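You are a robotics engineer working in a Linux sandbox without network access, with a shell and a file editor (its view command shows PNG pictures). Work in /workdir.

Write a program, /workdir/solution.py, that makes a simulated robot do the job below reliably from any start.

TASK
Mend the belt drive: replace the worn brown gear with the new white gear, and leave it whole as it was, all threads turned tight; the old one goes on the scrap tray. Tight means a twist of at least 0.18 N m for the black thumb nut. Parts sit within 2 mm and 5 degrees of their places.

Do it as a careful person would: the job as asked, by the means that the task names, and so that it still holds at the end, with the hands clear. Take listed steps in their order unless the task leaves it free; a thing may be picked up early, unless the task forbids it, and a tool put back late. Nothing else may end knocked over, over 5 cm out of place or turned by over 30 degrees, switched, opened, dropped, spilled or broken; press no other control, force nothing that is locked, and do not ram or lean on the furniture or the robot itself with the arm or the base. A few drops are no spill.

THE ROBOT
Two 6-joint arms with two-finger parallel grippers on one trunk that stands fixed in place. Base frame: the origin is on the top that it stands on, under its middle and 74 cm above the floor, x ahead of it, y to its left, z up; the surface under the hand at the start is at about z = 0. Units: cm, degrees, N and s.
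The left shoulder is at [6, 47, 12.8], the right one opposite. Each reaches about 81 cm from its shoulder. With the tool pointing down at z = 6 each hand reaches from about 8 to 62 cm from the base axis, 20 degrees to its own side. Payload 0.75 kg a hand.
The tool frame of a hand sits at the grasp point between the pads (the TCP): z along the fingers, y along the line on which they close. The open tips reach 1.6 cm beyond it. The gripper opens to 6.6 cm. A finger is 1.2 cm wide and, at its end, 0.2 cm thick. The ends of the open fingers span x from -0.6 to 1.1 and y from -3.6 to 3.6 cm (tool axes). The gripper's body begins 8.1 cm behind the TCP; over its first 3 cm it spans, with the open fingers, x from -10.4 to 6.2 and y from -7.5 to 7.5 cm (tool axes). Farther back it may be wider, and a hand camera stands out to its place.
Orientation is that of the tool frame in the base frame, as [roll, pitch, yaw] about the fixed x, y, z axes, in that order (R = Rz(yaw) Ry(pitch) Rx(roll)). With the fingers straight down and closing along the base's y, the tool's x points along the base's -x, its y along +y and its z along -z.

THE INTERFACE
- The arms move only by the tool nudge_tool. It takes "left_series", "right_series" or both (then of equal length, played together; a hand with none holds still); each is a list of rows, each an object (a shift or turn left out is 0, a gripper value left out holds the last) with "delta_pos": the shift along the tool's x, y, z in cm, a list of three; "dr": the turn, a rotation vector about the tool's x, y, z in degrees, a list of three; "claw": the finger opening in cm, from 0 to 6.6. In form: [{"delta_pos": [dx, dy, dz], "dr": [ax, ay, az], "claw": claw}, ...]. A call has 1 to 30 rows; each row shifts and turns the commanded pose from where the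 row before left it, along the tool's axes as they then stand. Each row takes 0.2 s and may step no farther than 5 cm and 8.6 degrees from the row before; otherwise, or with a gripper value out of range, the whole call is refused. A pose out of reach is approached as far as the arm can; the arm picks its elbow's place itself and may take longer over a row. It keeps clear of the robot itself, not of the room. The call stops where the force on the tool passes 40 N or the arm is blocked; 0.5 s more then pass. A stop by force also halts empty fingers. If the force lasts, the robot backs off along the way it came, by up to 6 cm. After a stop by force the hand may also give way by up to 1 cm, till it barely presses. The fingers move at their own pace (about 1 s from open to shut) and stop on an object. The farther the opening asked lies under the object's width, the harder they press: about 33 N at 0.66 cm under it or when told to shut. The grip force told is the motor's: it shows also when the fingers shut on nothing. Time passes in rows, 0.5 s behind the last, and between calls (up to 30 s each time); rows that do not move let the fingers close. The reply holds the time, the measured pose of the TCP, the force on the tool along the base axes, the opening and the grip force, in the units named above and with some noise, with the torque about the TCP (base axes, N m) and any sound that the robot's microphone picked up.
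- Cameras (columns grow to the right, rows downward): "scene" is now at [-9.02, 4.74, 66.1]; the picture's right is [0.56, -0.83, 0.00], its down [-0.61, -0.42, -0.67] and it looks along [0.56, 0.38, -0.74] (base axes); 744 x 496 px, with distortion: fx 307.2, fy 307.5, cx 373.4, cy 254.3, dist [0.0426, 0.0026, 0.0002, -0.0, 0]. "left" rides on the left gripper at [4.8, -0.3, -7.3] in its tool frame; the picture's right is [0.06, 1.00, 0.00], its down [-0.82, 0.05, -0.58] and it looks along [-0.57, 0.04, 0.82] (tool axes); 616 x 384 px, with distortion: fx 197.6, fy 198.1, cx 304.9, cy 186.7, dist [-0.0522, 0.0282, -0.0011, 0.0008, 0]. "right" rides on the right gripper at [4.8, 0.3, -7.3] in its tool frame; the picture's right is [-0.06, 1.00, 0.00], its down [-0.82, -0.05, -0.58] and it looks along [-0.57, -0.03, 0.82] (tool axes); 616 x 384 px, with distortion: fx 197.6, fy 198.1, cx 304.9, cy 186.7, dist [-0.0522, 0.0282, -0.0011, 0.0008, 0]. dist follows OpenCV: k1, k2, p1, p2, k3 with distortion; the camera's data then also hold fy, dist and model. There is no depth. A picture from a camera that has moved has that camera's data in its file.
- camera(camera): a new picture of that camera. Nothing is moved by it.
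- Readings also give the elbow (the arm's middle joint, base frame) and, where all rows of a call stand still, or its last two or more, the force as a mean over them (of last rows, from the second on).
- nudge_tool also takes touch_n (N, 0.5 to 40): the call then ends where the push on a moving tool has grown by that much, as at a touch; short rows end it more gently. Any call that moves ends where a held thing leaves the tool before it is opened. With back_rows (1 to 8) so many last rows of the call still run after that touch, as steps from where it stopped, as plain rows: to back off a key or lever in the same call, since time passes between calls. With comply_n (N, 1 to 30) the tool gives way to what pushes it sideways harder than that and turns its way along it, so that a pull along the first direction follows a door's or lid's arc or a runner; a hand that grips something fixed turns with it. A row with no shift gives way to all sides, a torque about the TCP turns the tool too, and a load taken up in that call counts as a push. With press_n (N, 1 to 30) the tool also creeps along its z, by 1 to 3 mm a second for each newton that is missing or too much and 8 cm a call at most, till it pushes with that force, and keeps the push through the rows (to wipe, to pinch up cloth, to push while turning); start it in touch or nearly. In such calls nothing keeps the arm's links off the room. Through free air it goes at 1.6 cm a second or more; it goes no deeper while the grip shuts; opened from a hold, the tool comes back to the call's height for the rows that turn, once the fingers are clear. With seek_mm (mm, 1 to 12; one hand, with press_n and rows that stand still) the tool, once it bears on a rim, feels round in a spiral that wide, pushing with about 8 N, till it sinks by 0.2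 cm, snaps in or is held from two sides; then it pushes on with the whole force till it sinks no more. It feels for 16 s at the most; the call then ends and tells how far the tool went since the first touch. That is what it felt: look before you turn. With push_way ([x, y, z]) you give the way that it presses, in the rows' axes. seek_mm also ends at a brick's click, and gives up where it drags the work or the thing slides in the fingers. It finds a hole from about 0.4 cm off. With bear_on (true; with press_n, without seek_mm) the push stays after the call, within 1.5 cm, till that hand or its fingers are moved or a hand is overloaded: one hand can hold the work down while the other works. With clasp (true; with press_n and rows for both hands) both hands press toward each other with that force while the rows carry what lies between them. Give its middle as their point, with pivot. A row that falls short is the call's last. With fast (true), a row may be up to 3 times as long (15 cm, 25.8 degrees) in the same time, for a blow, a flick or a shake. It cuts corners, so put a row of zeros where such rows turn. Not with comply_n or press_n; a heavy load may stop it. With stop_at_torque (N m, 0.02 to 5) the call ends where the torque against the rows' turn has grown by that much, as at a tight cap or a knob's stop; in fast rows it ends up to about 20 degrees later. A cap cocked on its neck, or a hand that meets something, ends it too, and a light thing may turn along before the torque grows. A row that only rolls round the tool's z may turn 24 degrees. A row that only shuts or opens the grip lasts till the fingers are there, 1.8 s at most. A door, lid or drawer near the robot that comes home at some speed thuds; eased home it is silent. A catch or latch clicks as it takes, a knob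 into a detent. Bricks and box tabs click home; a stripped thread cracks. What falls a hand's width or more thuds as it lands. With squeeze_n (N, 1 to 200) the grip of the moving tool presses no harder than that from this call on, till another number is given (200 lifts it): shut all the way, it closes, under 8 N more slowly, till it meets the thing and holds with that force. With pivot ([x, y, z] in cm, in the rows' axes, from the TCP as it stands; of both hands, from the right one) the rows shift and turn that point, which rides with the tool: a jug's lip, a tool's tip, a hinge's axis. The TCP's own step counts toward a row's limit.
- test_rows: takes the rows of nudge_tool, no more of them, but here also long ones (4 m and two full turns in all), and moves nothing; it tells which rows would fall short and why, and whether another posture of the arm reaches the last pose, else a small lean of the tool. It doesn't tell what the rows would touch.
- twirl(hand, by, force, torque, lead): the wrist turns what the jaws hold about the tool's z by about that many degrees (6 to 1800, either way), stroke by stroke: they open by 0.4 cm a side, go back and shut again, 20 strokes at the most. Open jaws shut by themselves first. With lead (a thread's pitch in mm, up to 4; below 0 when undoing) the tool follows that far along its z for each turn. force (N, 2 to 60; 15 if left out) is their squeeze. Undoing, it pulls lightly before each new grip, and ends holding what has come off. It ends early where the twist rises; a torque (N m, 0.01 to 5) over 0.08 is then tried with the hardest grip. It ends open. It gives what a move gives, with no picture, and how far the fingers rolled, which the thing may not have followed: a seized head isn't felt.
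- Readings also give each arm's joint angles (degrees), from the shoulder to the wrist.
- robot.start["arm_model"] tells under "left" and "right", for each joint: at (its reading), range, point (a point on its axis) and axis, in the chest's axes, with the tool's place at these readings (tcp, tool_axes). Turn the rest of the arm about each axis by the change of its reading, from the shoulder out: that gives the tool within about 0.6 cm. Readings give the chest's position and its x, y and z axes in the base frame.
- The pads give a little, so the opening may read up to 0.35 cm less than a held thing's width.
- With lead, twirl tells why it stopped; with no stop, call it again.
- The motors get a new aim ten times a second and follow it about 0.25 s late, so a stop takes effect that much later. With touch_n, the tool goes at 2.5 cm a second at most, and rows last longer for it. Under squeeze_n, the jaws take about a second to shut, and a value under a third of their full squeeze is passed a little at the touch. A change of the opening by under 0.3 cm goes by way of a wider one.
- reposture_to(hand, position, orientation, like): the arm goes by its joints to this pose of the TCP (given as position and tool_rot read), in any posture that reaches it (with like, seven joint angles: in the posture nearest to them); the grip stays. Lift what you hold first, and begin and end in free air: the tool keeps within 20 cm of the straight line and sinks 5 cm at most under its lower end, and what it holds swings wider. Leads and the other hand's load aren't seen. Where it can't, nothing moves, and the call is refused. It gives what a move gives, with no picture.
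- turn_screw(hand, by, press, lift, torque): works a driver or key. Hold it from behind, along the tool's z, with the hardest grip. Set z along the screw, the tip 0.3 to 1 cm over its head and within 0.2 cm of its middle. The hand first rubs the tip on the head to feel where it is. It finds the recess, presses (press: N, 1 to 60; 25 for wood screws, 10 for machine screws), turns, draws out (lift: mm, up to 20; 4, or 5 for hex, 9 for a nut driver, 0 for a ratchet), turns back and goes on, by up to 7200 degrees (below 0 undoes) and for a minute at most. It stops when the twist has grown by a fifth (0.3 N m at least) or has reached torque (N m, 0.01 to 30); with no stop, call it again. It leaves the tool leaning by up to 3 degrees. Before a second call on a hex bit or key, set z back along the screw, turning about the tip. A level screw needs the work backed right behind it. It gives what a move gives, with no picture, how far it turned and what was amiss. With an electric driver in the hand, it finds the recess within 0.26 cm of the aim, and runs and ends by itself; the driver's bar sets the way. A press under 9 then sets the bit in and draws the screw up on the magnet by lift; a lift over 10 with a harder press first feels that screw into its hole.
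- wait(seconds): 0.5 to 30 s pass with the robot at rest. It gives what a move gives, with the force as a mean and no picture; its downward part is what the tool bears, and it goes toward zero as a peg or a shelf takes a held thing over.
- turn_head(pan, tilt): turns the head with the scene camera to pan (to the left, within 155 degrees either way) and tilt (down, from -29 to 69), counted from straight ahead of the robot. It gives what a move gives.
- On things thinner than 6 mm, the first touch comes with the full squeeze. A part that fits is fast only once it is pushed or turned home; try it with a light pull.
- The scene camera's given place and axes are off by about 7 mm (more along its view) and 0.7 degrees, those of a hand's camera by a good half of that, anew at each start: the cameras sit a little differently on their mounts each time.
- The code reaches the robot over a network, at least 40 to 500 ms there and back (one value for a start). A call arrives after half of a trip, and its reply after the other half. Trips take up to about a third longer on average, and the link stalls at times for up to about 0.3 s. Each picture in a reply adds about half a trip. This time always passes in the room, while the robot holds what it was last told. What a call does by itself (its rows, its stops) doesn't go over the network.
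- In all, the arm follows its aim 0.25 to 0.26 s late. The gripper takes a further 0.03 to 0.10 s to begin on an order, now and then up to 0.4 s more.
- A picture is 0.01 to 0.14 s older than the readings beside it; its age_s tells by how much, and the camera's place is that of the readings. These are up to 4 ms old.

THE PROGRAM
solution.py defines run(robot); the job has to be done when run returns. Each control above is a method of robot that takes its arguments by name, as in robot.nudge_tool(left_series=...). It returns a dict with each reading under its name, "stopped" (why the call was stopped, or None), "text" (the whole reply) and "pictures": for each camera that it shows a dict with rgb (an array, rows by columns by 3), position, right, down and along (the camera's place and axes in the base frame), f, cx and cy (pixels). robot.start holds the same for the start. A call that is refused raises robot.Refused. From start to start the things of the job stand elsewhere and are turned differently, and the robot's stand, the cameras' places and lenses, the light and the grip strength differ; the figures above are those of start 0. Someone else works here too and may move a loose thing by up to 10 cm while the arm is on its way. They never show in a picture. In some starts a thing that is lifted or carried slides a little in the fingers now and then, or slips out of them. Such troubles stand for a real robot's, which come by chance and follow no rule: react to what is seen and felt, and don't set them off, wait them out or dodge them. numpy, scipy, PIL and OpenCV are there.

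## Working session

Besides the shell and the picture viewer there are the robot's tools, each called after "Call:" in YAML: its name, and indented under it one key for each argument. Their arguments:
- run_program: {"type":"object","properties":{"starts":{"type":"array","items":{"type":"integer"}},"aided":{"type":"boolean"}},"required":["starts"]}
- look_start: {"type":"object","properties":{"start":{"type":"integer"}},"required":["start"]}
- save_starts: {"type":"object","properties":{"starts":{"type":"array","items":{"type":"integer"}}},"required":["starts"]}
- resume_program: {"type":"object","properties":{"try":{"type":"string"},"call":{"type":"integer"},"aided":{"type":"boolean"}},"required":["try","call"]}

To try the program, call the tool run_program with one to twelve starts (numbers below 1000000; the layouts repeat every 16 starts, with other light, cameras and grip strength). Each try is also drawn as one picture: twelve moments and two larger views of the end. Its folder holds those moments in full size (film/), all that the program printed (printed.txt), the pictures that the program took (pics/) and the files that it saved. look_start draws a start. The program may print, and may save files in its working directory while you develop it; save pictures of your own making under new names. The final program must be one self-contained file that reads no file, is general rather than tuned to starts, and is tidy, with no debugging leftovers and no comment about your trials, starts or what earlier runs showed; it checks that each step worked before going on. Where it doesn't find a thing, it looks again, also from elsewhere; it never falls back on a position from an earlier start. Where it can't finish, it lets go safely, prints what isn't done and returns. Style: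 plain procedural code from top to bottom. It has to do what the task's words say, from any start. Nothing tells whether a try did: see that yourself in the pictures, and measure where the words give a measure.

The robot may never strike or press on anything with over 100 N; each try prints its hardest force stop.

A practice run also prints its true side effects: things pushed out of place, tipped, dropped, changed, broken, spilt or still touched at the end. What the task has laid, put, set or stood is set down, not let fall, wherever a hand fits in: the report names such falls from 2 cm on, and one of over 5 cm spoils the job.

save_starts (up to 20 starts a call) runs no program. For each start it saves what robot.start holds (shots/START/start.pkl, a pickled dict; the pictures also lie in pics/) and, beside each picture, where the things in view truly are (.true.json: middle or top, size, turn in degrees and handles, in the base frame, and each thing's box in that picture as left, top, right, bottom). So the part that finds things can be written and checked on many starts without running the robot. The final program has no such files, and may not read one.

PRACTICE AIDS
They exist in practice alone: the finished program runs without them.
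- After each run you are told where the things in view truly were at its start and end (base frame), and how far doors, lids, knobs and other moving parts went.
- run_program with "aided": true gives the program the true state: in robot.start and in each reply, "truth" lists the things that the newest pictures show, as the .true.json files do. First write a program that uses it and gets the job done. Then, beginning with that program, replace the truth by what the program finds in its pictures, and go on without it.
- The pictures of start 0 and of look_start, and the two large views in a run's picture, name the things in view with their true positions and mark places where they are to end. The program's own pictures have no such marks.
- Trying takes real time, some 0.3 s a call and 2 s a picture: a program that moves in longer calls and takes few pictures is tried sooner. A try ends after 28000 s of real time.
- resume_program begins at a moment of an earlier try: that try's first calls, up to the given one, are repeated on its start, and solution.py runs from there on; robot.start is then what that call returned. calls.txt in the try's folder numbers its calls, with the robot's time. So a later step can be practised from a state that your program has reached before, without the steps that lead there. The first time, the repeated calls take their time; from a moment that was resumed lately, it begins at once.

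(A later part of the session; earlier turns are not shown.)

```bash
cd /workdir && mkdir -p dev tmp && python3 -c "
import json,glob,pickle
for i in range(16):
    seen={}
    for c in ['scene','left','right']:
        d=json.load(open(f'shots/{i}/pics/000_{c}.true.json'))
        for t in d['things']:
            seen[t['name']]=t
    s=pickle.load(open(f'shots/{i}/start.pkl','rb'))
    g=lambda n:(seen[n].get('centre',seen[n].get('top'))[:2],seen[n]['yaw']) if n in seen else None
    print(i,s['left_position'],s['left_tool_rot'],s['right_position'],'cover',g('gear cover'),'white',g('white gear'),'leaf',g('drive leaflet'),'tray',g('scrap tray'))
    print('    ',[(c,p['rgb'].shape,p['f']) for c,p in s['pictures'].items()])
"
python3 -c "
from PIL import Image
for k in range(2):
    W=Image.new('RGB',(744*2,496*4))
    for j in range(8):
        i=k*8+j
        im=Image.open(f'shots/{i}/pics/000_scene.png')
        W.paste(im,((j%2)*744,(j//2)*496))
    W.save(f'tmp/scenes{k}.png')
"
```

```text
0 [31.84, 46.0, 30.06] [179.9, -0.7, -180.0] [30.06, -46.97, 32.5] cover ([29.5, 27.0], -90.0) white ([37.6, 30.7], -112.0) leaf ([56.4, 27.8], -86.0) tray ([31.5, 0.0], -93.0)
     [('scene', (496, 744, 3), 307.2), ('right', (384, 616, 3), 197.6), ('left', (384, 616, 3), 197.6)]
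1 [29.6, 41.13, 29.43] [179.9, -0.7, 179.9] [30.06, -47.02, 32.5] cover ([39.5, 27.0], -90.0) white ([25.7, 40.2], -163.0) leaf ([59.7, 30.7], -103.0) tray ([41.5, 0.0], -93.0)
     [('scene', (496, 744, 3), 299.6), ('right', (384, 616, 3), 197.6), ('left', (384, 616, 3), 197.6)]
2 [28.03, 31.15, 34.18] [179.6, -0.5, 179.9] [30.08, -47.0, 32.49] cover ([34.5, 22.0], -90.0) white ([32.3, 42.9], -108.0) leaf ([56.9, 29.1], -101.0) tray ([36.5, -5.0], -93.0)
     [('scene', (496, 744, 3), 373.4), ('right', (384, 616, 3), 197.6), ('left', (384, 616, 3), 197.6)]
3 [37.18, 34.73, 29.17] [179.7, -0.6, 179.9] [30.1, -47.0, 32.52] cover ([39.5, 17.0], -90.0) white ([38.9, 37.0], -161.0) leaf ([62.1, 8.4], -88.0) tray ([41.5, -10.0], -93.0)
     [('scene', (496, 744, 3), 377.1), ('right', (384, 616, 3), 197.6), ('left', (384, 616, 3), 197.6)]
4 [33.49, 34.11, 30.68] [179.7, -0.7, 179.9] [30.07, -47.0, 32.48] cover ([39.5, 22.0], -90.0) white ([34.3, 38.9], 117.0) leaf ([57.5, 27.8], -91.0) tray ([41.5, -5.0], -93.0)
     [('scene', (496, 744, 3), 272.3), ('right', (384, 616, 3), 197.6), ('left', (384, 616, 3), 197.6)]
5 [37.39, 45.16, 30.25] [179.8, -0.8, -180.0] [30.08, -46.93, 32.52] cover ([29.5, 27.0], -90.0) white ([38.9, 21.6], 97.0) leaf ([55.6, 18.2], -95.0) tray ([31.5, 0.0], -93.0)
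     [('scene', (496, 744, 3), 349.0), ('right', (384, 616, 3), 197.6), ('left', (384, 616, 3), 197.6)]
6 [40.03, 42.0, 26.46] [179.8, -0.8, -180.0] [30.07, -46.95, 32.49] cover ([24.5, 22.0], -90.0) white ([35.2, 33.2], -158.0) leaf ([51.3, 16.3], -89.0) tray ([26.5, -5.0], -93.0)
     [('scene', (496, 744, 3), 314.9), ('right', (384, 616, 3), 197.6), ('left', (384, 616, 3), 197.6)]
7 [36.26, 37.62, 26.49] [179.8, -0.9, 179.9] [30.04, -47.04, 32.5] cover ([29.5, 27.0], -90.0) white ([18.6, 32.9], -29.0) leaf ([52.2, 24.4], -89.0) tray ([31.5, 0.0], -93.0)
     [('scene', (496, 744, 3), 318.5), ('right', (384, 616, 3), 197.6), ('left', (384, 616, 3), 197.6)]
8 [36.6, 47.71, 26.52] [179.9, -0.8, 180.0] [30.06, -47.01, 32.5] cover ([29.5, 17.0], -90.0) white ([11.7, 32.9], -100.0) leaf ([51.0, 20.5], -88.0) tray ([31.5, -10.0], -93.0)
     [('scene', (496, 744, 3), 298.7), ('right', (384, 616, 3), 197.6), ('left', (384, 616, 3), 197.6)]
9 [36.01, 39.37, 29.01] [179.8, -0.7, 180.0] [30.06, -47.01, 32.49] cover ([29.5, 27.0], -90.0) white ([12.0, 17.0], -155.0) leaf ([51.7, 34.3], -102.0) tray ([31.5, 0.0], -93.0)
     [('scene', (496, 744, 3), 314.6), ('right', (384, 616, 3), 197.6), ('left', (384, 616, 3), 197.6)]
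10 [36.92, 44.17, 31.15] [179.9, -0.8, 179.9] [30.09, -47.01, 32.53] cover ([39.5, 17.0], -90.0) white ([28.4, 45.5], -119.0) leaf ([61.0, 21.7], -107.0) tray ([41.5, -10.0], -93.0)
     [('scene', (496, 744, 3), 289.5), ('right', (384, 616, 3), 197.6), ('left', (384, 616, 3), 197.6)]
11 [27.32, 22.56, 30.2] [179.3, -0.5, 179.9] [28.78, -2.43, 26.28] cover ([39.5, 17.0], -90.0) white ([49.7, 20.2], -49.0) leaf ([65.5, 15.8], -89.0) tray ([41.5, -10.0], -93.0)
     [('scene', (496, 744, 3), 363.0), ('right', (384, 616, 3), 197.6), ('left', (384, 616, 3), 197.6)]
12 [28.18, 30.96, 35.74] [179.5, -0.5, -180.0] [30.06, -46.99, 32.49] cover ([29.5, 17.0], -90.0) white ([32.2, 35.8], -99.0) leaf None tray ([31.5, -10.0], -93.0)
     [('scene', (496, 744, 3), 274.8), ('right', (384, 616, 3), 197.6), ('left', (384, 616, 3), 197.6)]
13 [36.32, 43.43, 30.07] [-180.0, -0.7, 179.9] [30.05, -47.02, 32.51] cover ([34.5, 27.0], -90.0) white ([43.6, 27.8], 17.0) leaf ([61.5, 24.2], -86.0) tray ([36.5, 0.0], -93.0)
     [('scene', (496, 744, 3), 331.8), ('right', (384, 616, 3), 197.6), ('left', (384, 616, 3), 197.6)]
14 [36.33, 47.71, 29.55] [179.9, -0.8, -180.0] [30.08, -46.91, 32.47] cover ([34.5, 27.0], -90.0) white ([12.9, 35.2], -71.0) leaf ([55.4, 39.3], -103.0) tray ([36.5, 0.0], -93.0)
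     [('scene', (496, 744, 3), 326.6), ('right', (384, 616, 3), 197.6), ('left', (384, 616, 3), 197.6)]
15 [29.48, 41.41, 28.8] [179.7, -0.6, 180.0] [30.08, -46.98, 32.49] cover ([34.5, 22.0], -90.0) white ([34.8, 48.8], 65.0) leaf ([58.5, 25.2], -83.0) tray ([36.5, -5.0], -93.0)
     [('scene', (496, 744, 3), 289.2), ('right', (384, 616, 3), 197.6), ('left', (384, 616, 3), 197.6)]
```

View /workdir/tmp/scenes0.png

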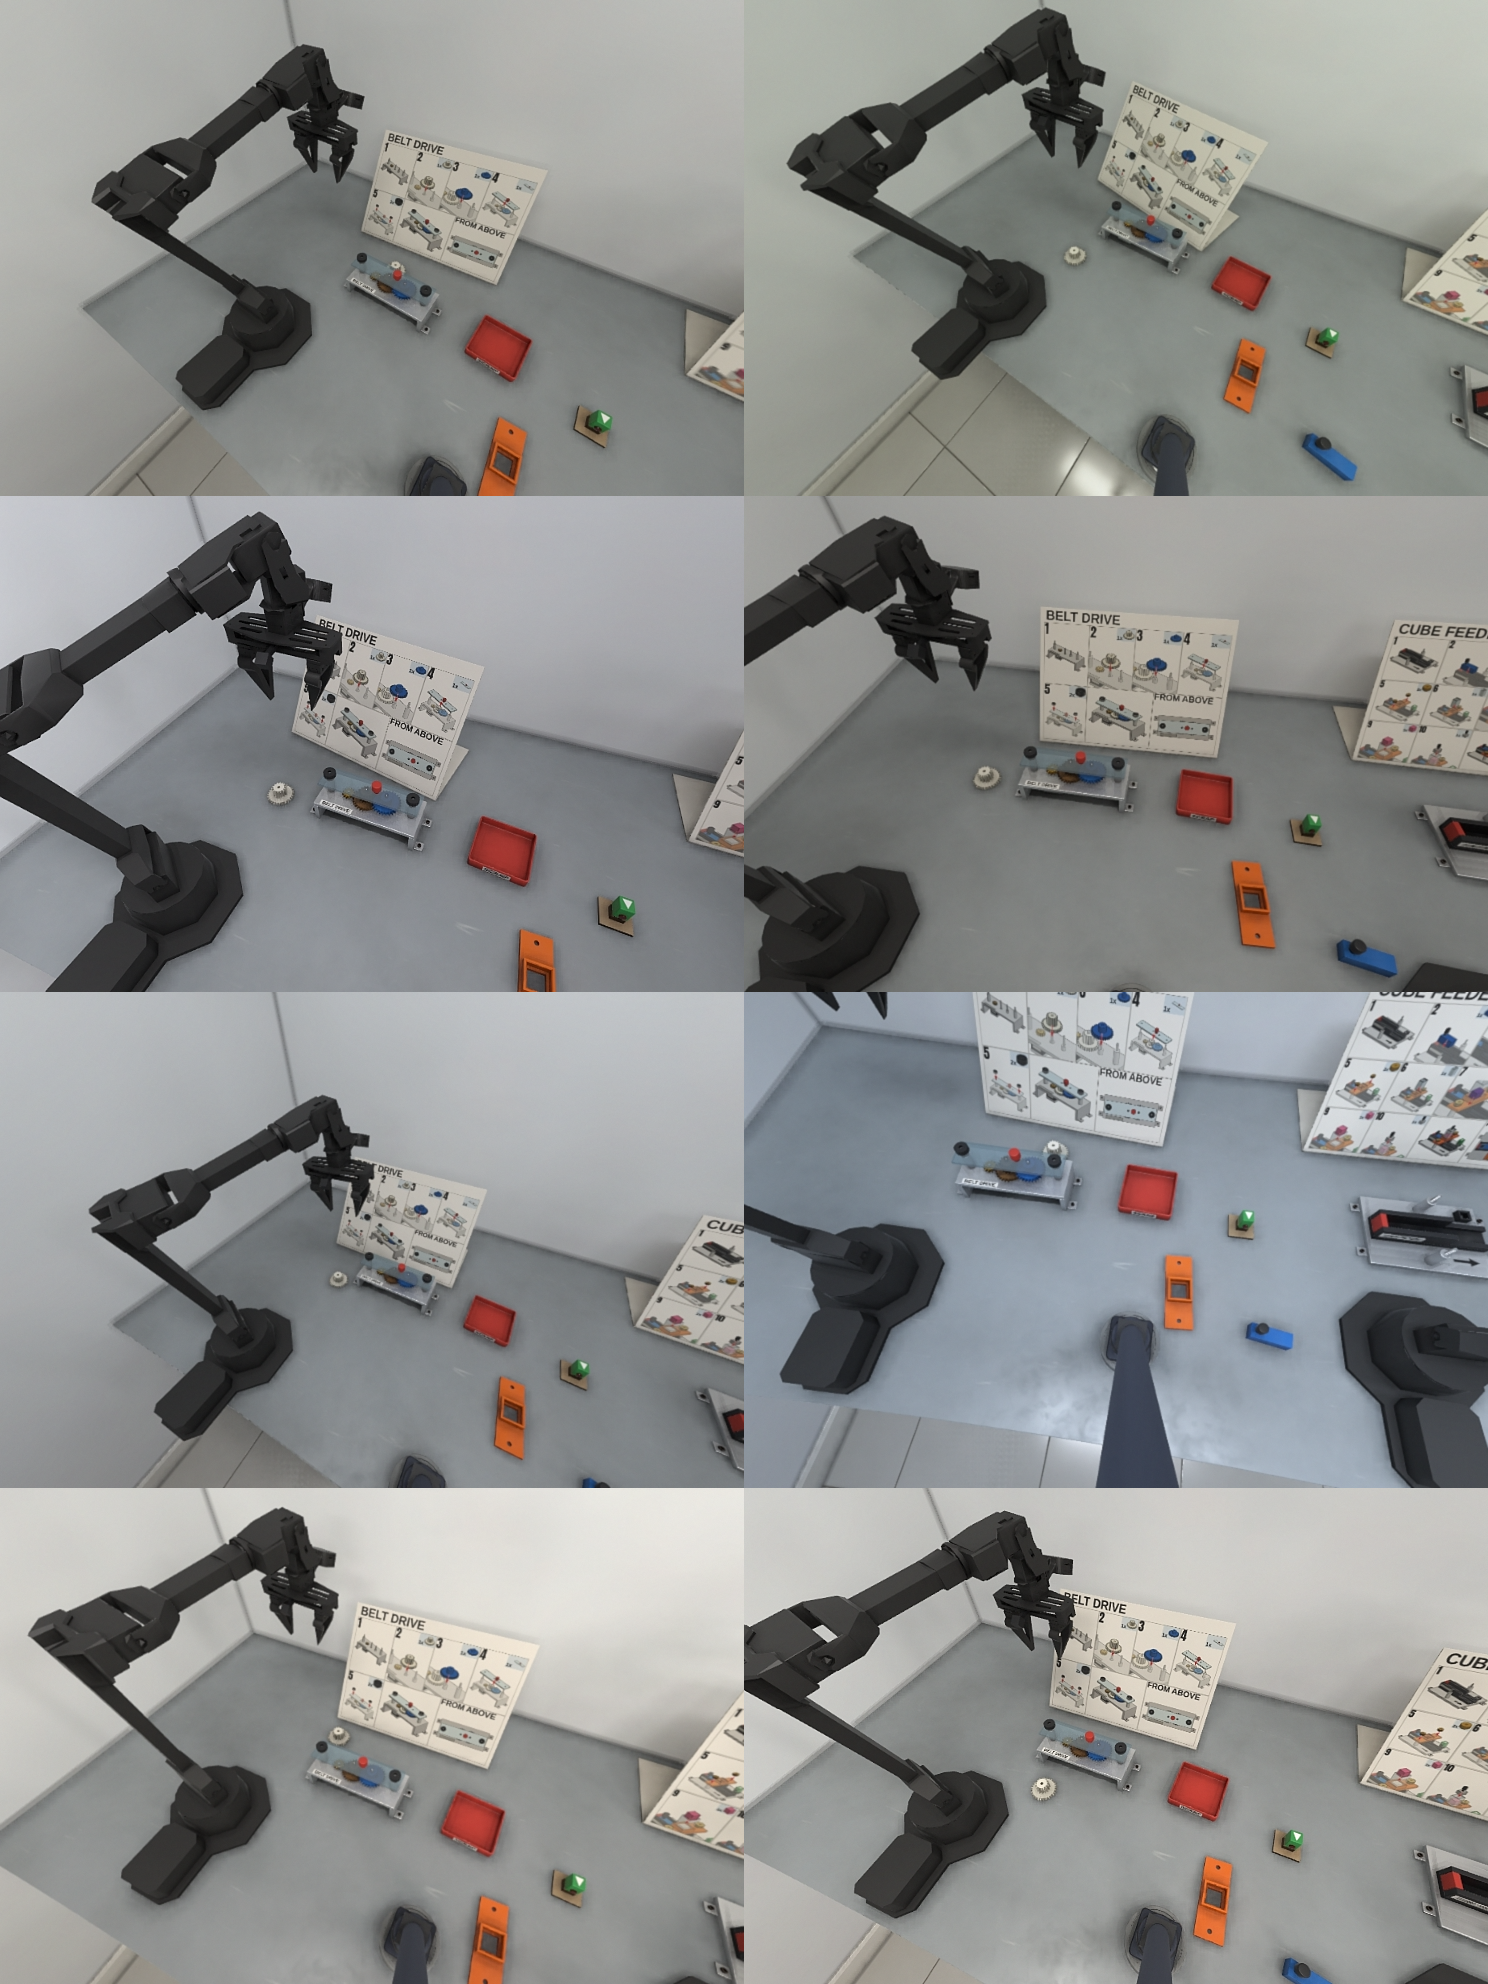

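View /workdir/tmp/scenes1.png

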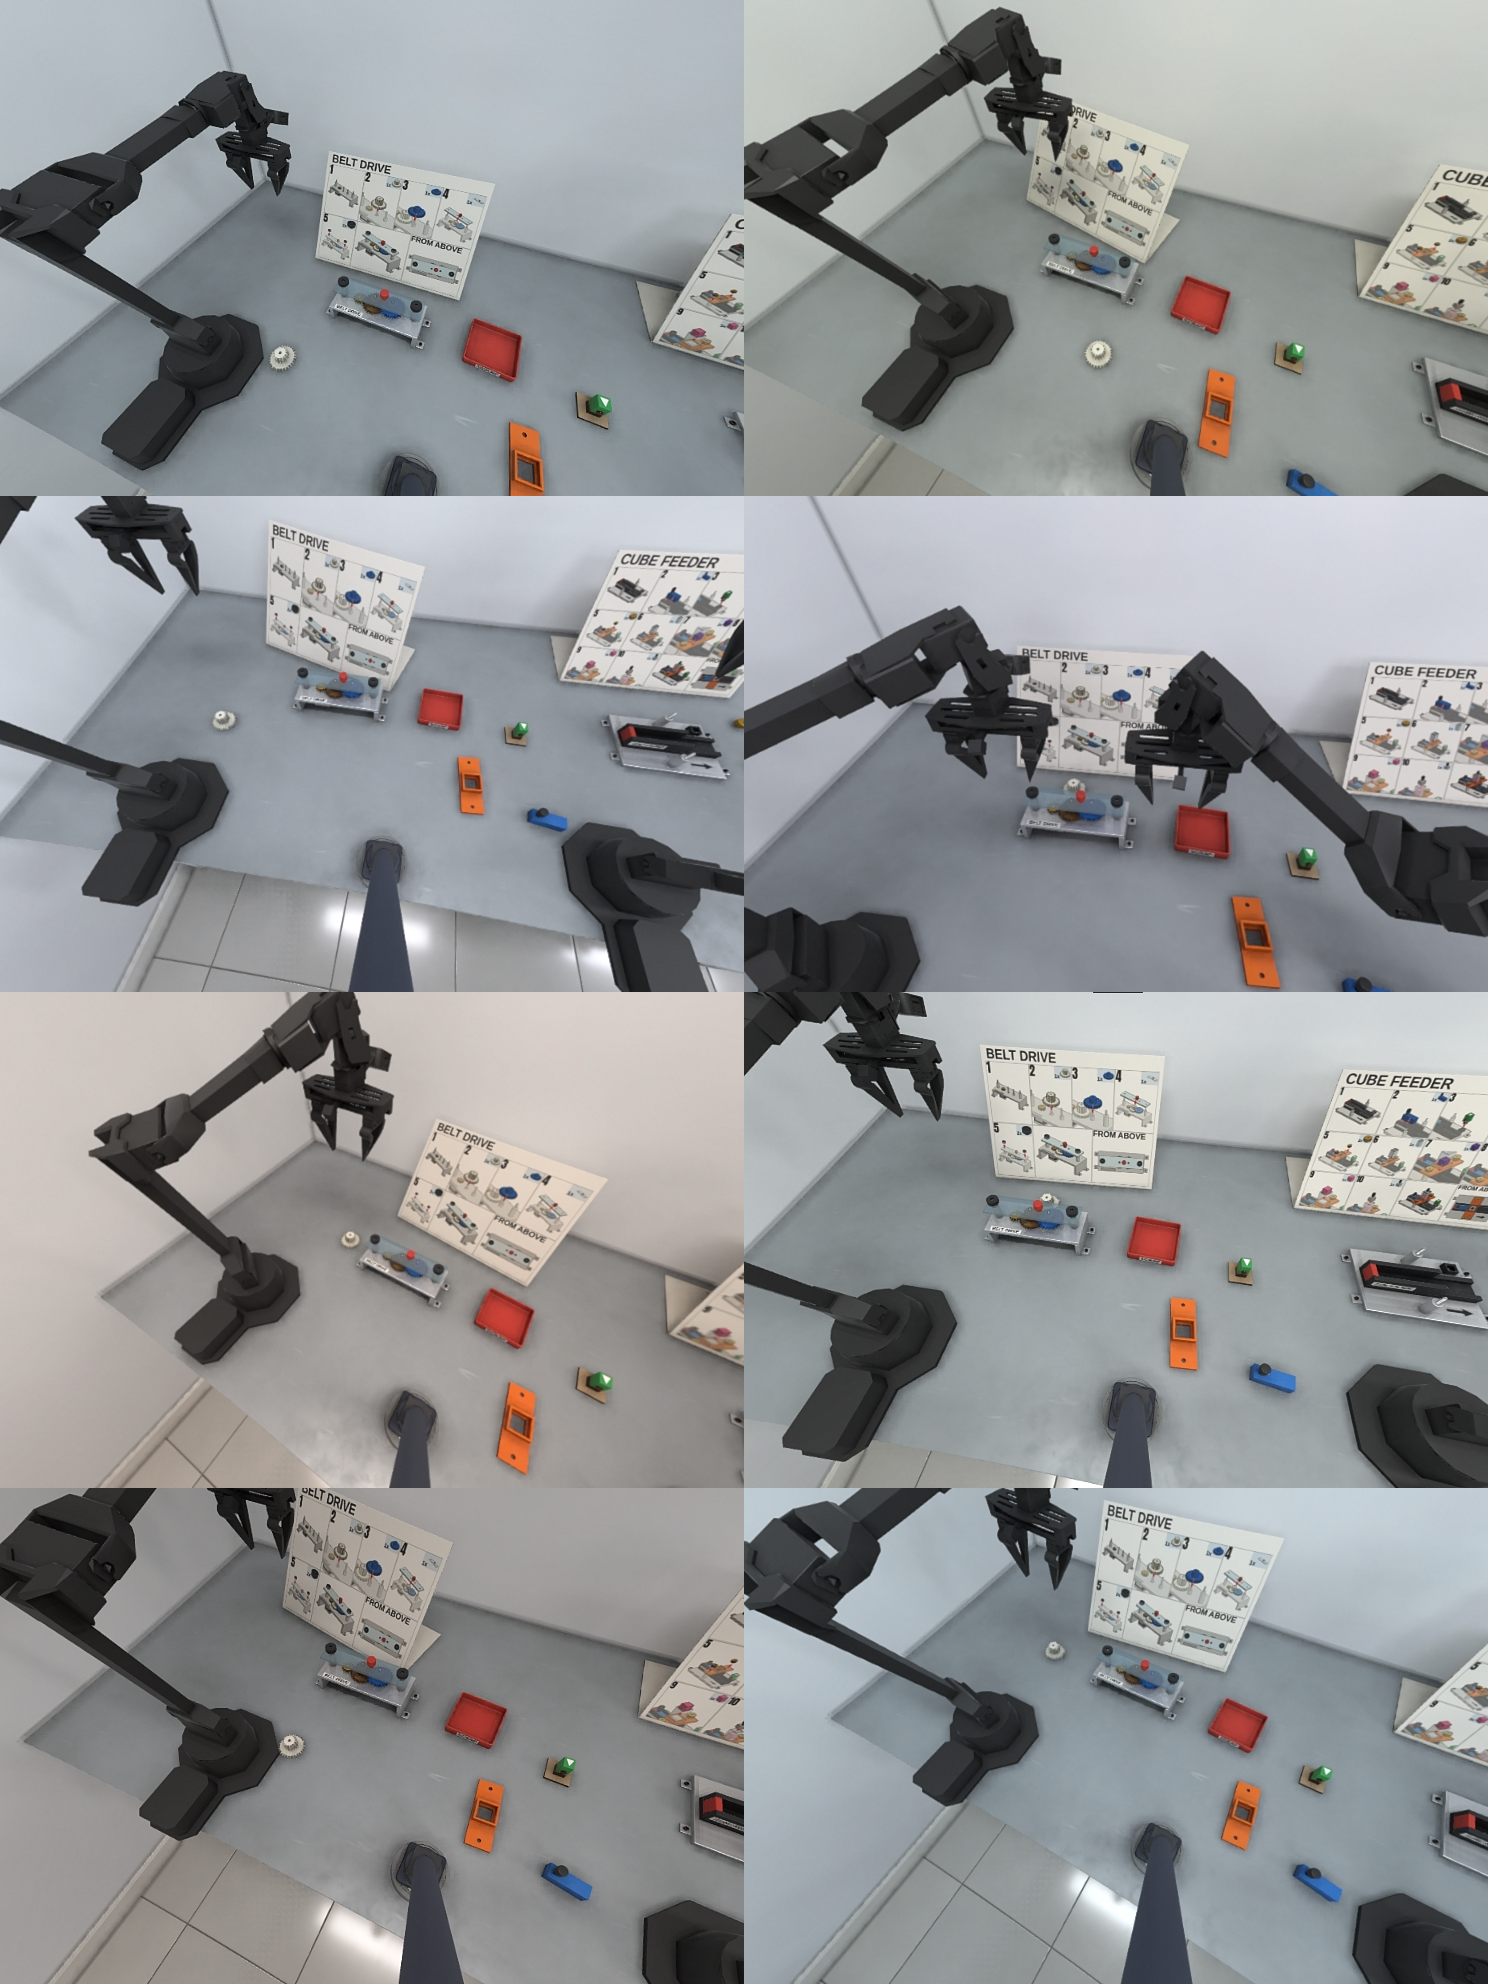

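```bash
cd /workdir && cat > solution.py <<'EOF'
import numpy as np, pickle
from scipy.spatial.transform import Rotation as Rot

def pose(r, h='left'):
    return np.array(r[h+'_position'],float), Rot.from_euler('xyz', r[h+'_tool_rot'], degrees=True).as_matrix()
DOWN=np.diag([-1.,1.,-1.])
def ori(yaw=0,pitch=0):
    return Rot.from_euler('z',yaw,degrees=True).as_matrix()@Rot.from_euler('y',pitch,degrees=True).as_matrix()@DOWN
def run(robot):
    p,R=pose(robot.start)
    st={'p':p,'R':R}
    log=[]
    def go(p1,R1,claw=None,step=3.,**kw):
        p0,R0=st['p'],st['R']
        p1=np.array(p1,float)
        rv=Rot.from_matrix(R0.T@R1).as_rotvec()
        n=int(max(1,np.ceil(np.linalg.norm(p1-p0)/step),np.ceil(np.degrees(np.linalg.norm(rv))/7)))
        rows=[];R=R0
        for i in range(n):
            row={'delta_pos':(R.T@(p1-p0)/n).tolist(),'dr':np.degrees(rv/n).tolist()}
            if claw is not None: row['claw']=claw
            rows.append(row);R=R@Rot.from_rotvec(rv/n).as_matrix()
        for i in range(0,n,30):
            r=robot.nudge_tool(left_series=rows[i:i+30],**kw)
        st['p'],st['R']=p1,R1
        pm,Rm=pose(r)
        print('go',p1,'err',np.round(pm-p1,2),np.round(np.degrees(Rot.from_matrix(Rm@R1.T).as_rotvec()),1),r['left_ft_force'],r['stopped'],r['time'],list(r['pictures']))
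        return r
    r=go([28,27,25],ori())
    print(r['text']); print(r.keys())
    r=robot.camera(camera='left'); print(r['text']); print(r.keys())
    for i in range(3):
        r=go([28,27,25],ori())
    for p,R in [([29.5,27,16],ori()),([29.5,35.8,14],ori()),([29.5,18.2,14],ori()),([29.5,27,16],ori(-60)),([29.5,27,16],ori(-90)),([24,27,15],ori(0,-30)),([23,27,11],ori(0,-60)),([38,36,26],ori(0,-90)),([42,34,24],ori(0,-90)),([42,22,24],ori(0,-90)),([42,34,18],ori(0,-80)),([42,22,18],ori(0,-80)),([30,27,25],ori()),([37.6,30.7,14],ori())]:
        go(p,R)
        r=robot.camera(camera='left')
        log.append({k:v for k,v in r.items()})
    r=robot.camera(camera='scene')
    pickle.dump(log,open('log.pkl','wb'))
EOF
```

```text
(no output)
```

Call:
run_program:
  starts: [0]
  aided: true

```text
start 0: the program ran to its end; ended at 32 s after 34 calls; force stops 0; side effects: none; picture: runs/002_start0/film.png
truly, at the start (base frame, cm): white gear middle [37.6, 30.7, 1.5], turned -112.0 degrees; blue gear middle [29.5, 23.5, 7.5], turned -90.0 degrees; gear cover middle [29.5, 27.0, 10.1], turned -90.0 degrees; black thumb nut middle [29.5, 35.8, 10.0], turned -90.0 degrees; black thumb nut middle [29.5, 18.2, 10.0], turned -90.0 degrees; worn brown gear middle [29.5, 27.8, 6.9], turned -90.0 degrees; scrap tray top [31.5, 0.0, 0.4], turned -93.0 degrees; feeder leaflet middle [57.4, -54.0, 13.3], turned -90.0 degrees; drive leaflet middle [56.4, 27.8, 13.3], turned -86.0 degrees; green sensor middle [26.5, -19.5, 2.8], turned -90.0 degrees; sensor stand middle [26.5, -19.5, 0.9], turned -90.0 degrees
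truly, at the end (base frame, cm): white gear middle [37.6, 30.7, 1.5], turned -112.0 degrees; blue gear middle [29.5, 23.5, 7.5], turned -90.0 degrees; gear cover middle [29.5, 27.0, 10.1], turned -90.0 degrees; black thumb nut middle [29.5, 35.8, 10.0], turned -90.0 degrees; black thumb nut middle [29.5, 18.2, 10.0], turned -90.0 degrees; worn brown gear middle [29.5, 27.8, 6.9], turned -90.0 degrees; scrap tray top [31.5, 0.0, 0.4], turned -93.0 degrees; drive leaflet middle [56.4, 27.8, 13.3], turned -86.0 degrees; scrap tray middle [31.5, 0.0, 1.1], turned -93.0 degrees; feeder leaflet middle [57.4, -54.0, 13.3], turned -90.0 degrees; green sensor middle [26.5, -19.5, 2.8], turned -90.0 degrees; sensor stand middle [26.5, -19.5, 0.9], turned -90.0 degrees
ition: [30.06, -46.98, 32.5]
right_tool_rot: [180.0, -0.7, 180.0]
right_ft_force: [-0.1, -0.4, 1.0]
right_ft_torque: [0.08, 0.06, 0.06]
right_gripper_width: 6.61
right_finger_force: 0.2
right_joint angles: [0.1, -19.1, 0.0, 90.9, 0.0, 108.9, 0.0]
right_elbow: [1.83, -47.05, 42.85]
left joints allow a turn about the tool's z of: [210.0, -130.0]
chest position: [-0.01, 0.0, 12.81]
chest axes: [[1.0, 0.0, 0.0], [0.0, 1.0, 0.0], [0.0, 0.0, 1.0]]
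head pan, tilt: [34.1, 47.9]
dict_keys(['stopped', 'text', 'time', 'left_position', 'left_tool_rot', 'left_ft_force', 'left_ft_torque', 'left_gripper_width', 'left_finger_force', 'left_joint angles', 'left_elbow', 'right_position', 'right_tool_rot', 'right_ft_force', 'right_ft_torque', 'right_gripper_width', 'right_finger_force', 'right_joint angles', 'right_elbow', "left joints allow a turn about the tool's z of", 'chest position', 'chest axes', 'head pan, tilt', 'truth', 'pictures'])
taken
dict_keys(['stopped', 'text', 'taken', 'truth', 'pictures'])
go [28. 27. 25.] err [-0.09  0.13 -0.2 ] [0.6 0.3 0.2] [-3.7, 5.4, -3.6] None 2.9 []
go [28. 27. 25.] err [-0.12  0.08 -0.2 ] [0.6 0.3 0.2] [-4.4, 6.1, -3.1] None 3.6 []
go [28. 27. 25.] err [-0.12  0.07 -0.19] [0.6 0.3 0.2] [-4.6, 4.9, -3.3] None 4.4 []
go [29.5 27.  16. ] err [ 0.01 -0.06  0.38] [ 0.1 -0.3  0.1] [0.2, -0.6, 4.1] None 5.8 []
go [29.5 35.8 14. ] err [ 0.15  0.06 -0.05] [ 0.6  0.1 -0. ] [7.6, -4.2, 1.1] None 7.3 []
go [29.5 18.2 14. ] err [-0.06  0.36 -0.21] [ 0.7 -0.2  0. ] [-6.7, 7.5, -2.6] None 9.2 []
go [29.5 27.  16. ] err [ 0.29 -0.14 -0.33] [ 0.6 -0.   0.2] [7.9, -6.6, 0.5] None 11.6 []
go [29.5 27.  16. ] err [ 0.26  0.05 -0.36] [0.9 0.  0.5] [4.5, -2.5, -1.4] None 13.3 []
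go [24. 27. 15.] err [0.1 0.  0.2] [-0.3 -0.4  0.1] [2.6, -2.0, 3.0] None 16.8 []
go [23. 27. 11.] err [ 0.3  -0.03  0.16] [ 0.1 -0.3  0.4] [1.4, -1.8, 3.5] None 18.7 []
go [38. 36. 26.] err [-0.11  0.08 -0.34] [0.6 0.6 0.2] [-2.5, -0.6, -6.1] None 21.0 []
go [42. 34. 24.] err [-0.07  0.01 -0.15] [ 0.4  0.7 -0.4] [-6.5, 4.1, 0.1] None 22.1 []
go [42. 22. 24.] err [ 0.14  0.04 -0.22] [ 0.7  0.3 -0.4] [-3.9, 7.5, 0.3] None 23.6 []
go [42. 34. 18.] err [ 0.38 -0.23 -0.04] [ 0.2 -0.1  0.3] [6.8, -6.9, -4.8] None 25.2 []
go [42. 22. 18.] err [ 0.27  0.35 -0.15] [ 0.5 -0.  -0.1] [-4.7, 8.0, 1.2] None 26.7 []
go [30. 27. 25.] err [-0.08  0.17 -0.28] [ 0.6 -0.4  0.2] [-6.3, 5.4, -7.3] None 29.8 []
go [37.6 30.7 14. ] err [-0.02  0.05  0.44] [ 0.2 -0.6  0.2] [1.4, -1.2, 5.0] None 31.5 []
```

```bash
cd /workdir; ls runs runs/002_start0 runs/002_start0/*/ ; head -40 runs/002_start0/printed.txt; head -c 1500 runs/002_start0/calls.txt
cat > dev/mont.py <<'EOF'
import sys,cv2,numpy as np
def mont(files,out,cols=2,scale=1.5,crop=None):
    ims=[]
    for f in files:
        im=cv2.imread(f) if isinstance(f,str) else f
        if crop: im=im[crop[1]:crop[3],crop[0]:crop[2]]
        im=cv2.resize(im,None,fx=scale,fy=scale,interpolation=cv2.INTER_CUBIC)
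        if isinstance(f,str): cv2.putText(im,f.split('/')[-1],(3,14),0,0.5,(0,255,255),1)
        ims.append(im)
    h=max(i.shape[0] for i in ims);w=max(i.shape[1] for i in ims)
    rows=(len(ims)+cols-1)//cols
    W=np.zeros((rows*h,cols*w,3),np.uint8)
    for k,im in enumerate(ims):
        W[(k//cols)*h:(k//cols)*h+im.shape[0],(k%cols)*w:(k%cols)*w+im.shape[1]]=im
    cv2.imwrite(out,W)
if __name__=='__main__':
    out,cols,scale,crop=sys.argv[1:5]
    mont(sys.argv[5:],out,int(cols),float(scale),None if crop=='-' else [int(x) for x in crop.split(',')])
EOF
f=(runs/002_start0/pics/*left.png); echo ${f[@]}
```

```text
runs:
002_start0

runs/002_start0:
calls.txt
film
film.png
log.pkl
pics
printed.txt
solution.py

runs/002_start0/film/:
00_0s.png
01_6s.png
02_6s.png
03_12s.png
04_17s.png
05_17s.png
06_22s.png
07_22s.png
08_30s.png
09_32s.png
10_32s.png
11_32s.png

runs/002_start0/pics/:
000_left.json
000_left.png
000_right.json
000_right.png
000_scene.json
000_scene.png
002_left.json
002_left.png
008_left.json
008_left.png
010_left.json
010_left.png
012_left.json
012_left.png
015_left.json
015_left.png
017_left.json
017_left.png
020_left.json
020_left.png
022_left.json
022_left.png
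024_left.json
024_left.png
027_left.json
027_left.png
029_left.json
029_left.png
031_left.json
031_left.png
033_left.json
033_left.png
036_left.json
036_left.png
038_left.json
038_left.png
039_scene.json
039_scene.png
go [28. 27. 25.] err [-0.13  0.18 -0.19] [0.7 0.4 0.1] [-6.1, 6.4, -4.6] None 2.0 []
time: 2.0
left_position: [27.87, 27.18, 24.81]
left_tool_rot: [179.3, -0.4, -179.9]
left_ft_force: [-6.1, 6.4, -4.6]
left_ft_torque: [0.19, 0.29, -0.04]
left_gripper_width: 6.59
left_finger_force: 0.1
left_joint angles: [42.4, -11.6, 0.0, 99.0, -0.2, 93.4, 42.4]
left_elbow: [6.03, 47.05, 43.19]
right_position: [30.06, -46.98, 32.5]
right_tool_rot: [180.0, -0.7, 180.0]
right_ft_force: [-0.1, -0.4, 1.0]
right_ft_torque: [0.08, 0.06, 0.06]
right_gripper_width: 6.61
right_finger_force: 0.2
right_joint angles: [0.1, -19.1, 0.0, 90.9, 0.0, 108.9, 0.0]
right_elbow: [1.83, -47.05, 42.85]
left joints allow a turn about the tool's z of: [210.0, -130.0]
chest position: [-0.01, 0.0, 12.81]
chest axes: [[1.0, 0.0, 0.0], [0.0, 1.0, 0.0], [0.0, 0.0, 1.0]]
head pan, tilt: [34.1, 47.9]
dict_keys(['stopped', 'text', 'time', 'left_position', 'left_tool_rot', 'left_ft_force', 'left_ft_torque', 'left_gripper_width', 'left_finger_force', 'left_joint angles', 'left_elbow', 'right_position', 'right_tool_rot', 'right_ft_force', 'right_ft_torque', 'right_gripper_width', 'right_finger_force', 'right_joint angles', 'right_elbow', "left joints allow a turn about the tool's z of", 'chest position', 'chest axes', 'head pan, tilt', 'truth', 'pictures'])
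taken
dict_keys(['stopped', 'text', 'taken', 'truth', 'pictures'])
go [28. 27. 25.] err [-0.09  0.13 -0.2 ] [0.6 0.3 0.2] [-3.7, 5.4, -3.6] None 2.9 []
go [28. 27. 25.] err [-0.12  0.08 -0.2 ] [0.6 0.3 0.2] [-4.4, 6.1, -3.1] None 3.6 []
go [28. 27. 25.] err [-0.12  0.07 -0.19] [0.6 0.3 0.2] [-4.6, 4.9, -3.3] None 4.4 []
go [29.5 27.  16. ] err [ 0.01 -0.06  0.38] [ 0.1 -0.3  0.1] [0.2, -0.6, 4.1] None 5.8 []
go [29.5 35.8 14. ] err [ 0.15  0.06 -0.05] [ 0.6  0.1 -0. ] [7.6, -4.2, 1.1] None 7.3 []
go [29.5 18.2 14. ] err [-0.06  0.36 -0.21] [ 0.7 -0.2  0. ] [-6.7, 7.5, -2.6] None 9.2 []
go [29.5 27.  16. ] err [ 0.29 -0.14 -0.33] [ 0.6 -0.   0.2] [7.9, -6.6, 0.5] None 11.6 []
go [29.5 27.  16. ] err [ 0.26  0.05 -0.36] [0.9 0.  0.5] [4.5, -2.5, -1.4] None 13.3 []
go [24. 27. 15.] err [0.1 0.  0.2] [-0.3 -0.4  0.1] [2.6, -2.0, 3.0] None 16.8 []
go [23. 27. 11.] err [ 0.3  -0.03  0.16] [ 0.1 -0.3  0.4] [1.4, -1.8, 3.5] None 18.7 []
go [38. 36. 26.] err [-0.11  0.08 -0.34] [0.6 0.6 0.2] [-2.5, -0.6, -6.1] None 21.0 []
go [42. 34. 24.] err [-0.07  0.01 -0.15] [ 0.4  0.7 -0.4] [-6.5, 4.1, 0.1] None 22.1 []
go [42. 22. 24.] err [ 0.14  0.04 -0.22] [ 0.7  0.3 -0.4] [-3.9, 7.5, 0.3] None 23.6 []
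go [42. 34. 18.] err [ 0.38 -0.23 -0.04] [ 0.2 -0.1  0.3] [6.8, -6.9, -4.8] None 25.2 []
go [42. 22. 18.] err [ 0.27  0.35 -0.15] [ 0.5 -0.  -0.1] [-4.7, 8.0, 1.2] None 26.7 []
1 2.0 s nudge_tool
2 2.1 s camera
3 2.9 s nudge_tool
4 3.6 s nudge_tool
5 4.4 s nudge_tool
6 5.8 s nudge_tool
7 5.9 s camera
8 7.3 s nudge_tool
9 7.3 s camera
10 9.2 s nudge_tool
11 9.2 s camera
12 11.6 s nudge_tool
13 11.7 s camera
14 13.3 s nudge_tool
15 13.4 s camera
16 16.8 s nudge_tool
17 16.9 s camera
18 18.7 s nudge_tool
19 18.8 s camera
20 21.0 s nudge_tool
21 21.0 s camera
22 22.1 s nudge_tool
23 22.1 s camera
24 23.6 s nudge_tool
25 23.6 s camera
26 25.2 s nudge_tool
27 25.3 s camera
28 26.7 s nudge_tool
29 26.8 s camera
30 29.8 s nudge_tool
31 29.9 s camera
32 31.5 s nudge_tool
33 31.6 s camera
34 31.7 s camera
runs/002_start0/pics/000_left.png runs/002_start0/pics/002_left.png runs/002_start0/pics/008_left.png runs/002_start0/pics/010_left.png runs/002_start0/pics/012_left.png runs/002_start0/pics/015_left.png runs/002_start0/pics/017_left.png runs/002_start0/pics/020_left.png runs/002_start0/pics/022_left.png runs/002_start0/pics/024_left.png runs/002_start0/pics/027_left.png runs/002_start0/pics/029_left.png runs/002_start0/pics/031_left.png runs/002_start0/pics/033_left.png runs/002_start0/pics/036_left.png runs/002_start0/pics/038_left.png
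```

View /workdir/runs/002_start0/film.png

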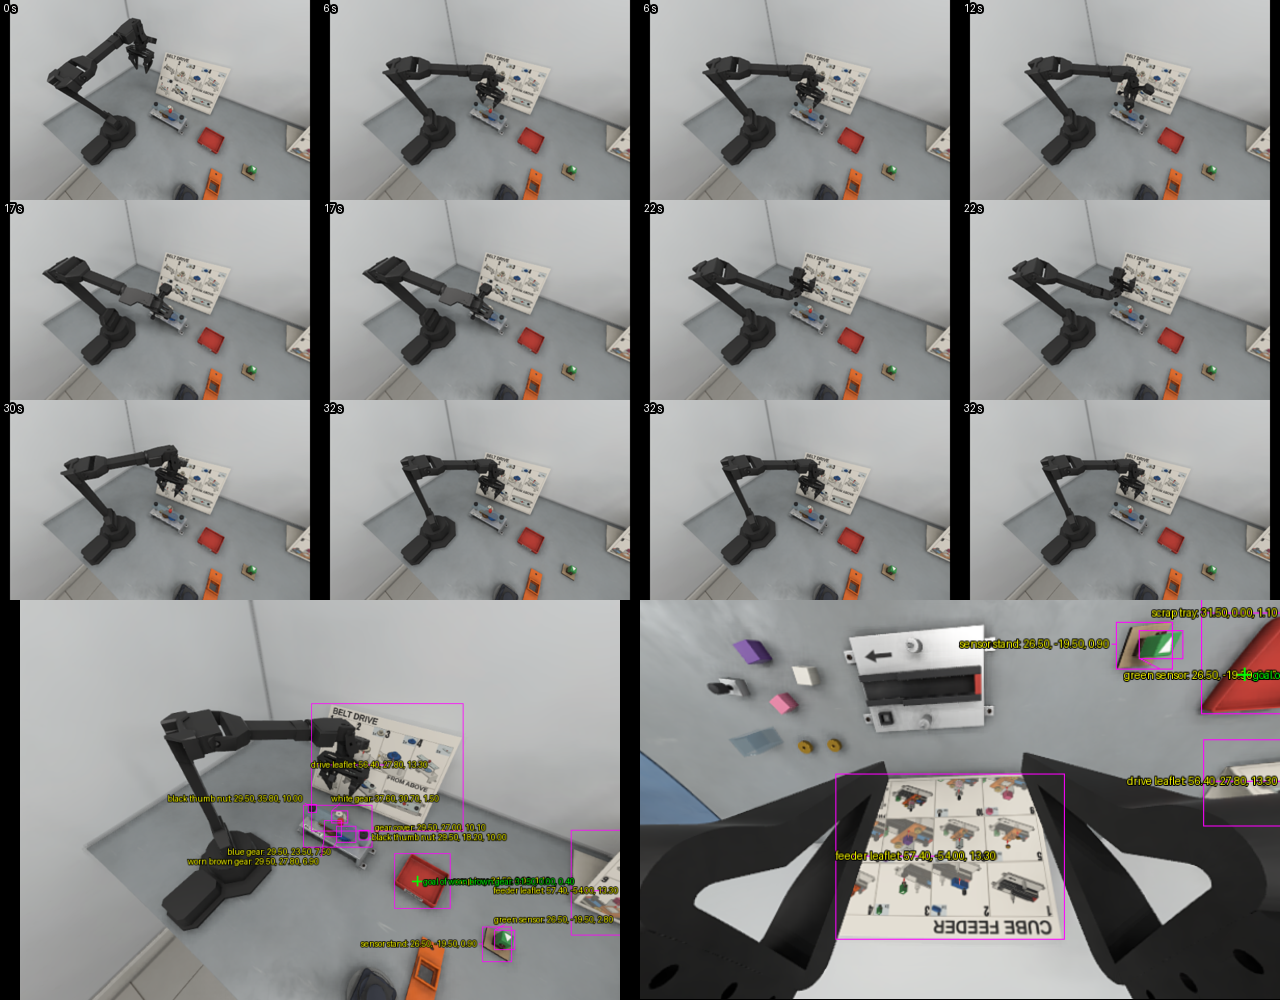

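```bash
cd /workdir && P=runs/002_start0/pics; python3 dev/mont.py tmp/a.png 2 1.5 - $P/002_left.png $P/008_left.png $P/010_left.png $P/012_left.png $P/015_left.png $P/017_left.png $P/020_left.png $P/038_left.png;  python3 dev/mont.py tmp/b.png 2 1.2 - $P/022_left.png $P/024_left.png $P/027_left.png $P/029_left.png $P/031_left.png $P/033_left.png
```

```text
(no output)
```

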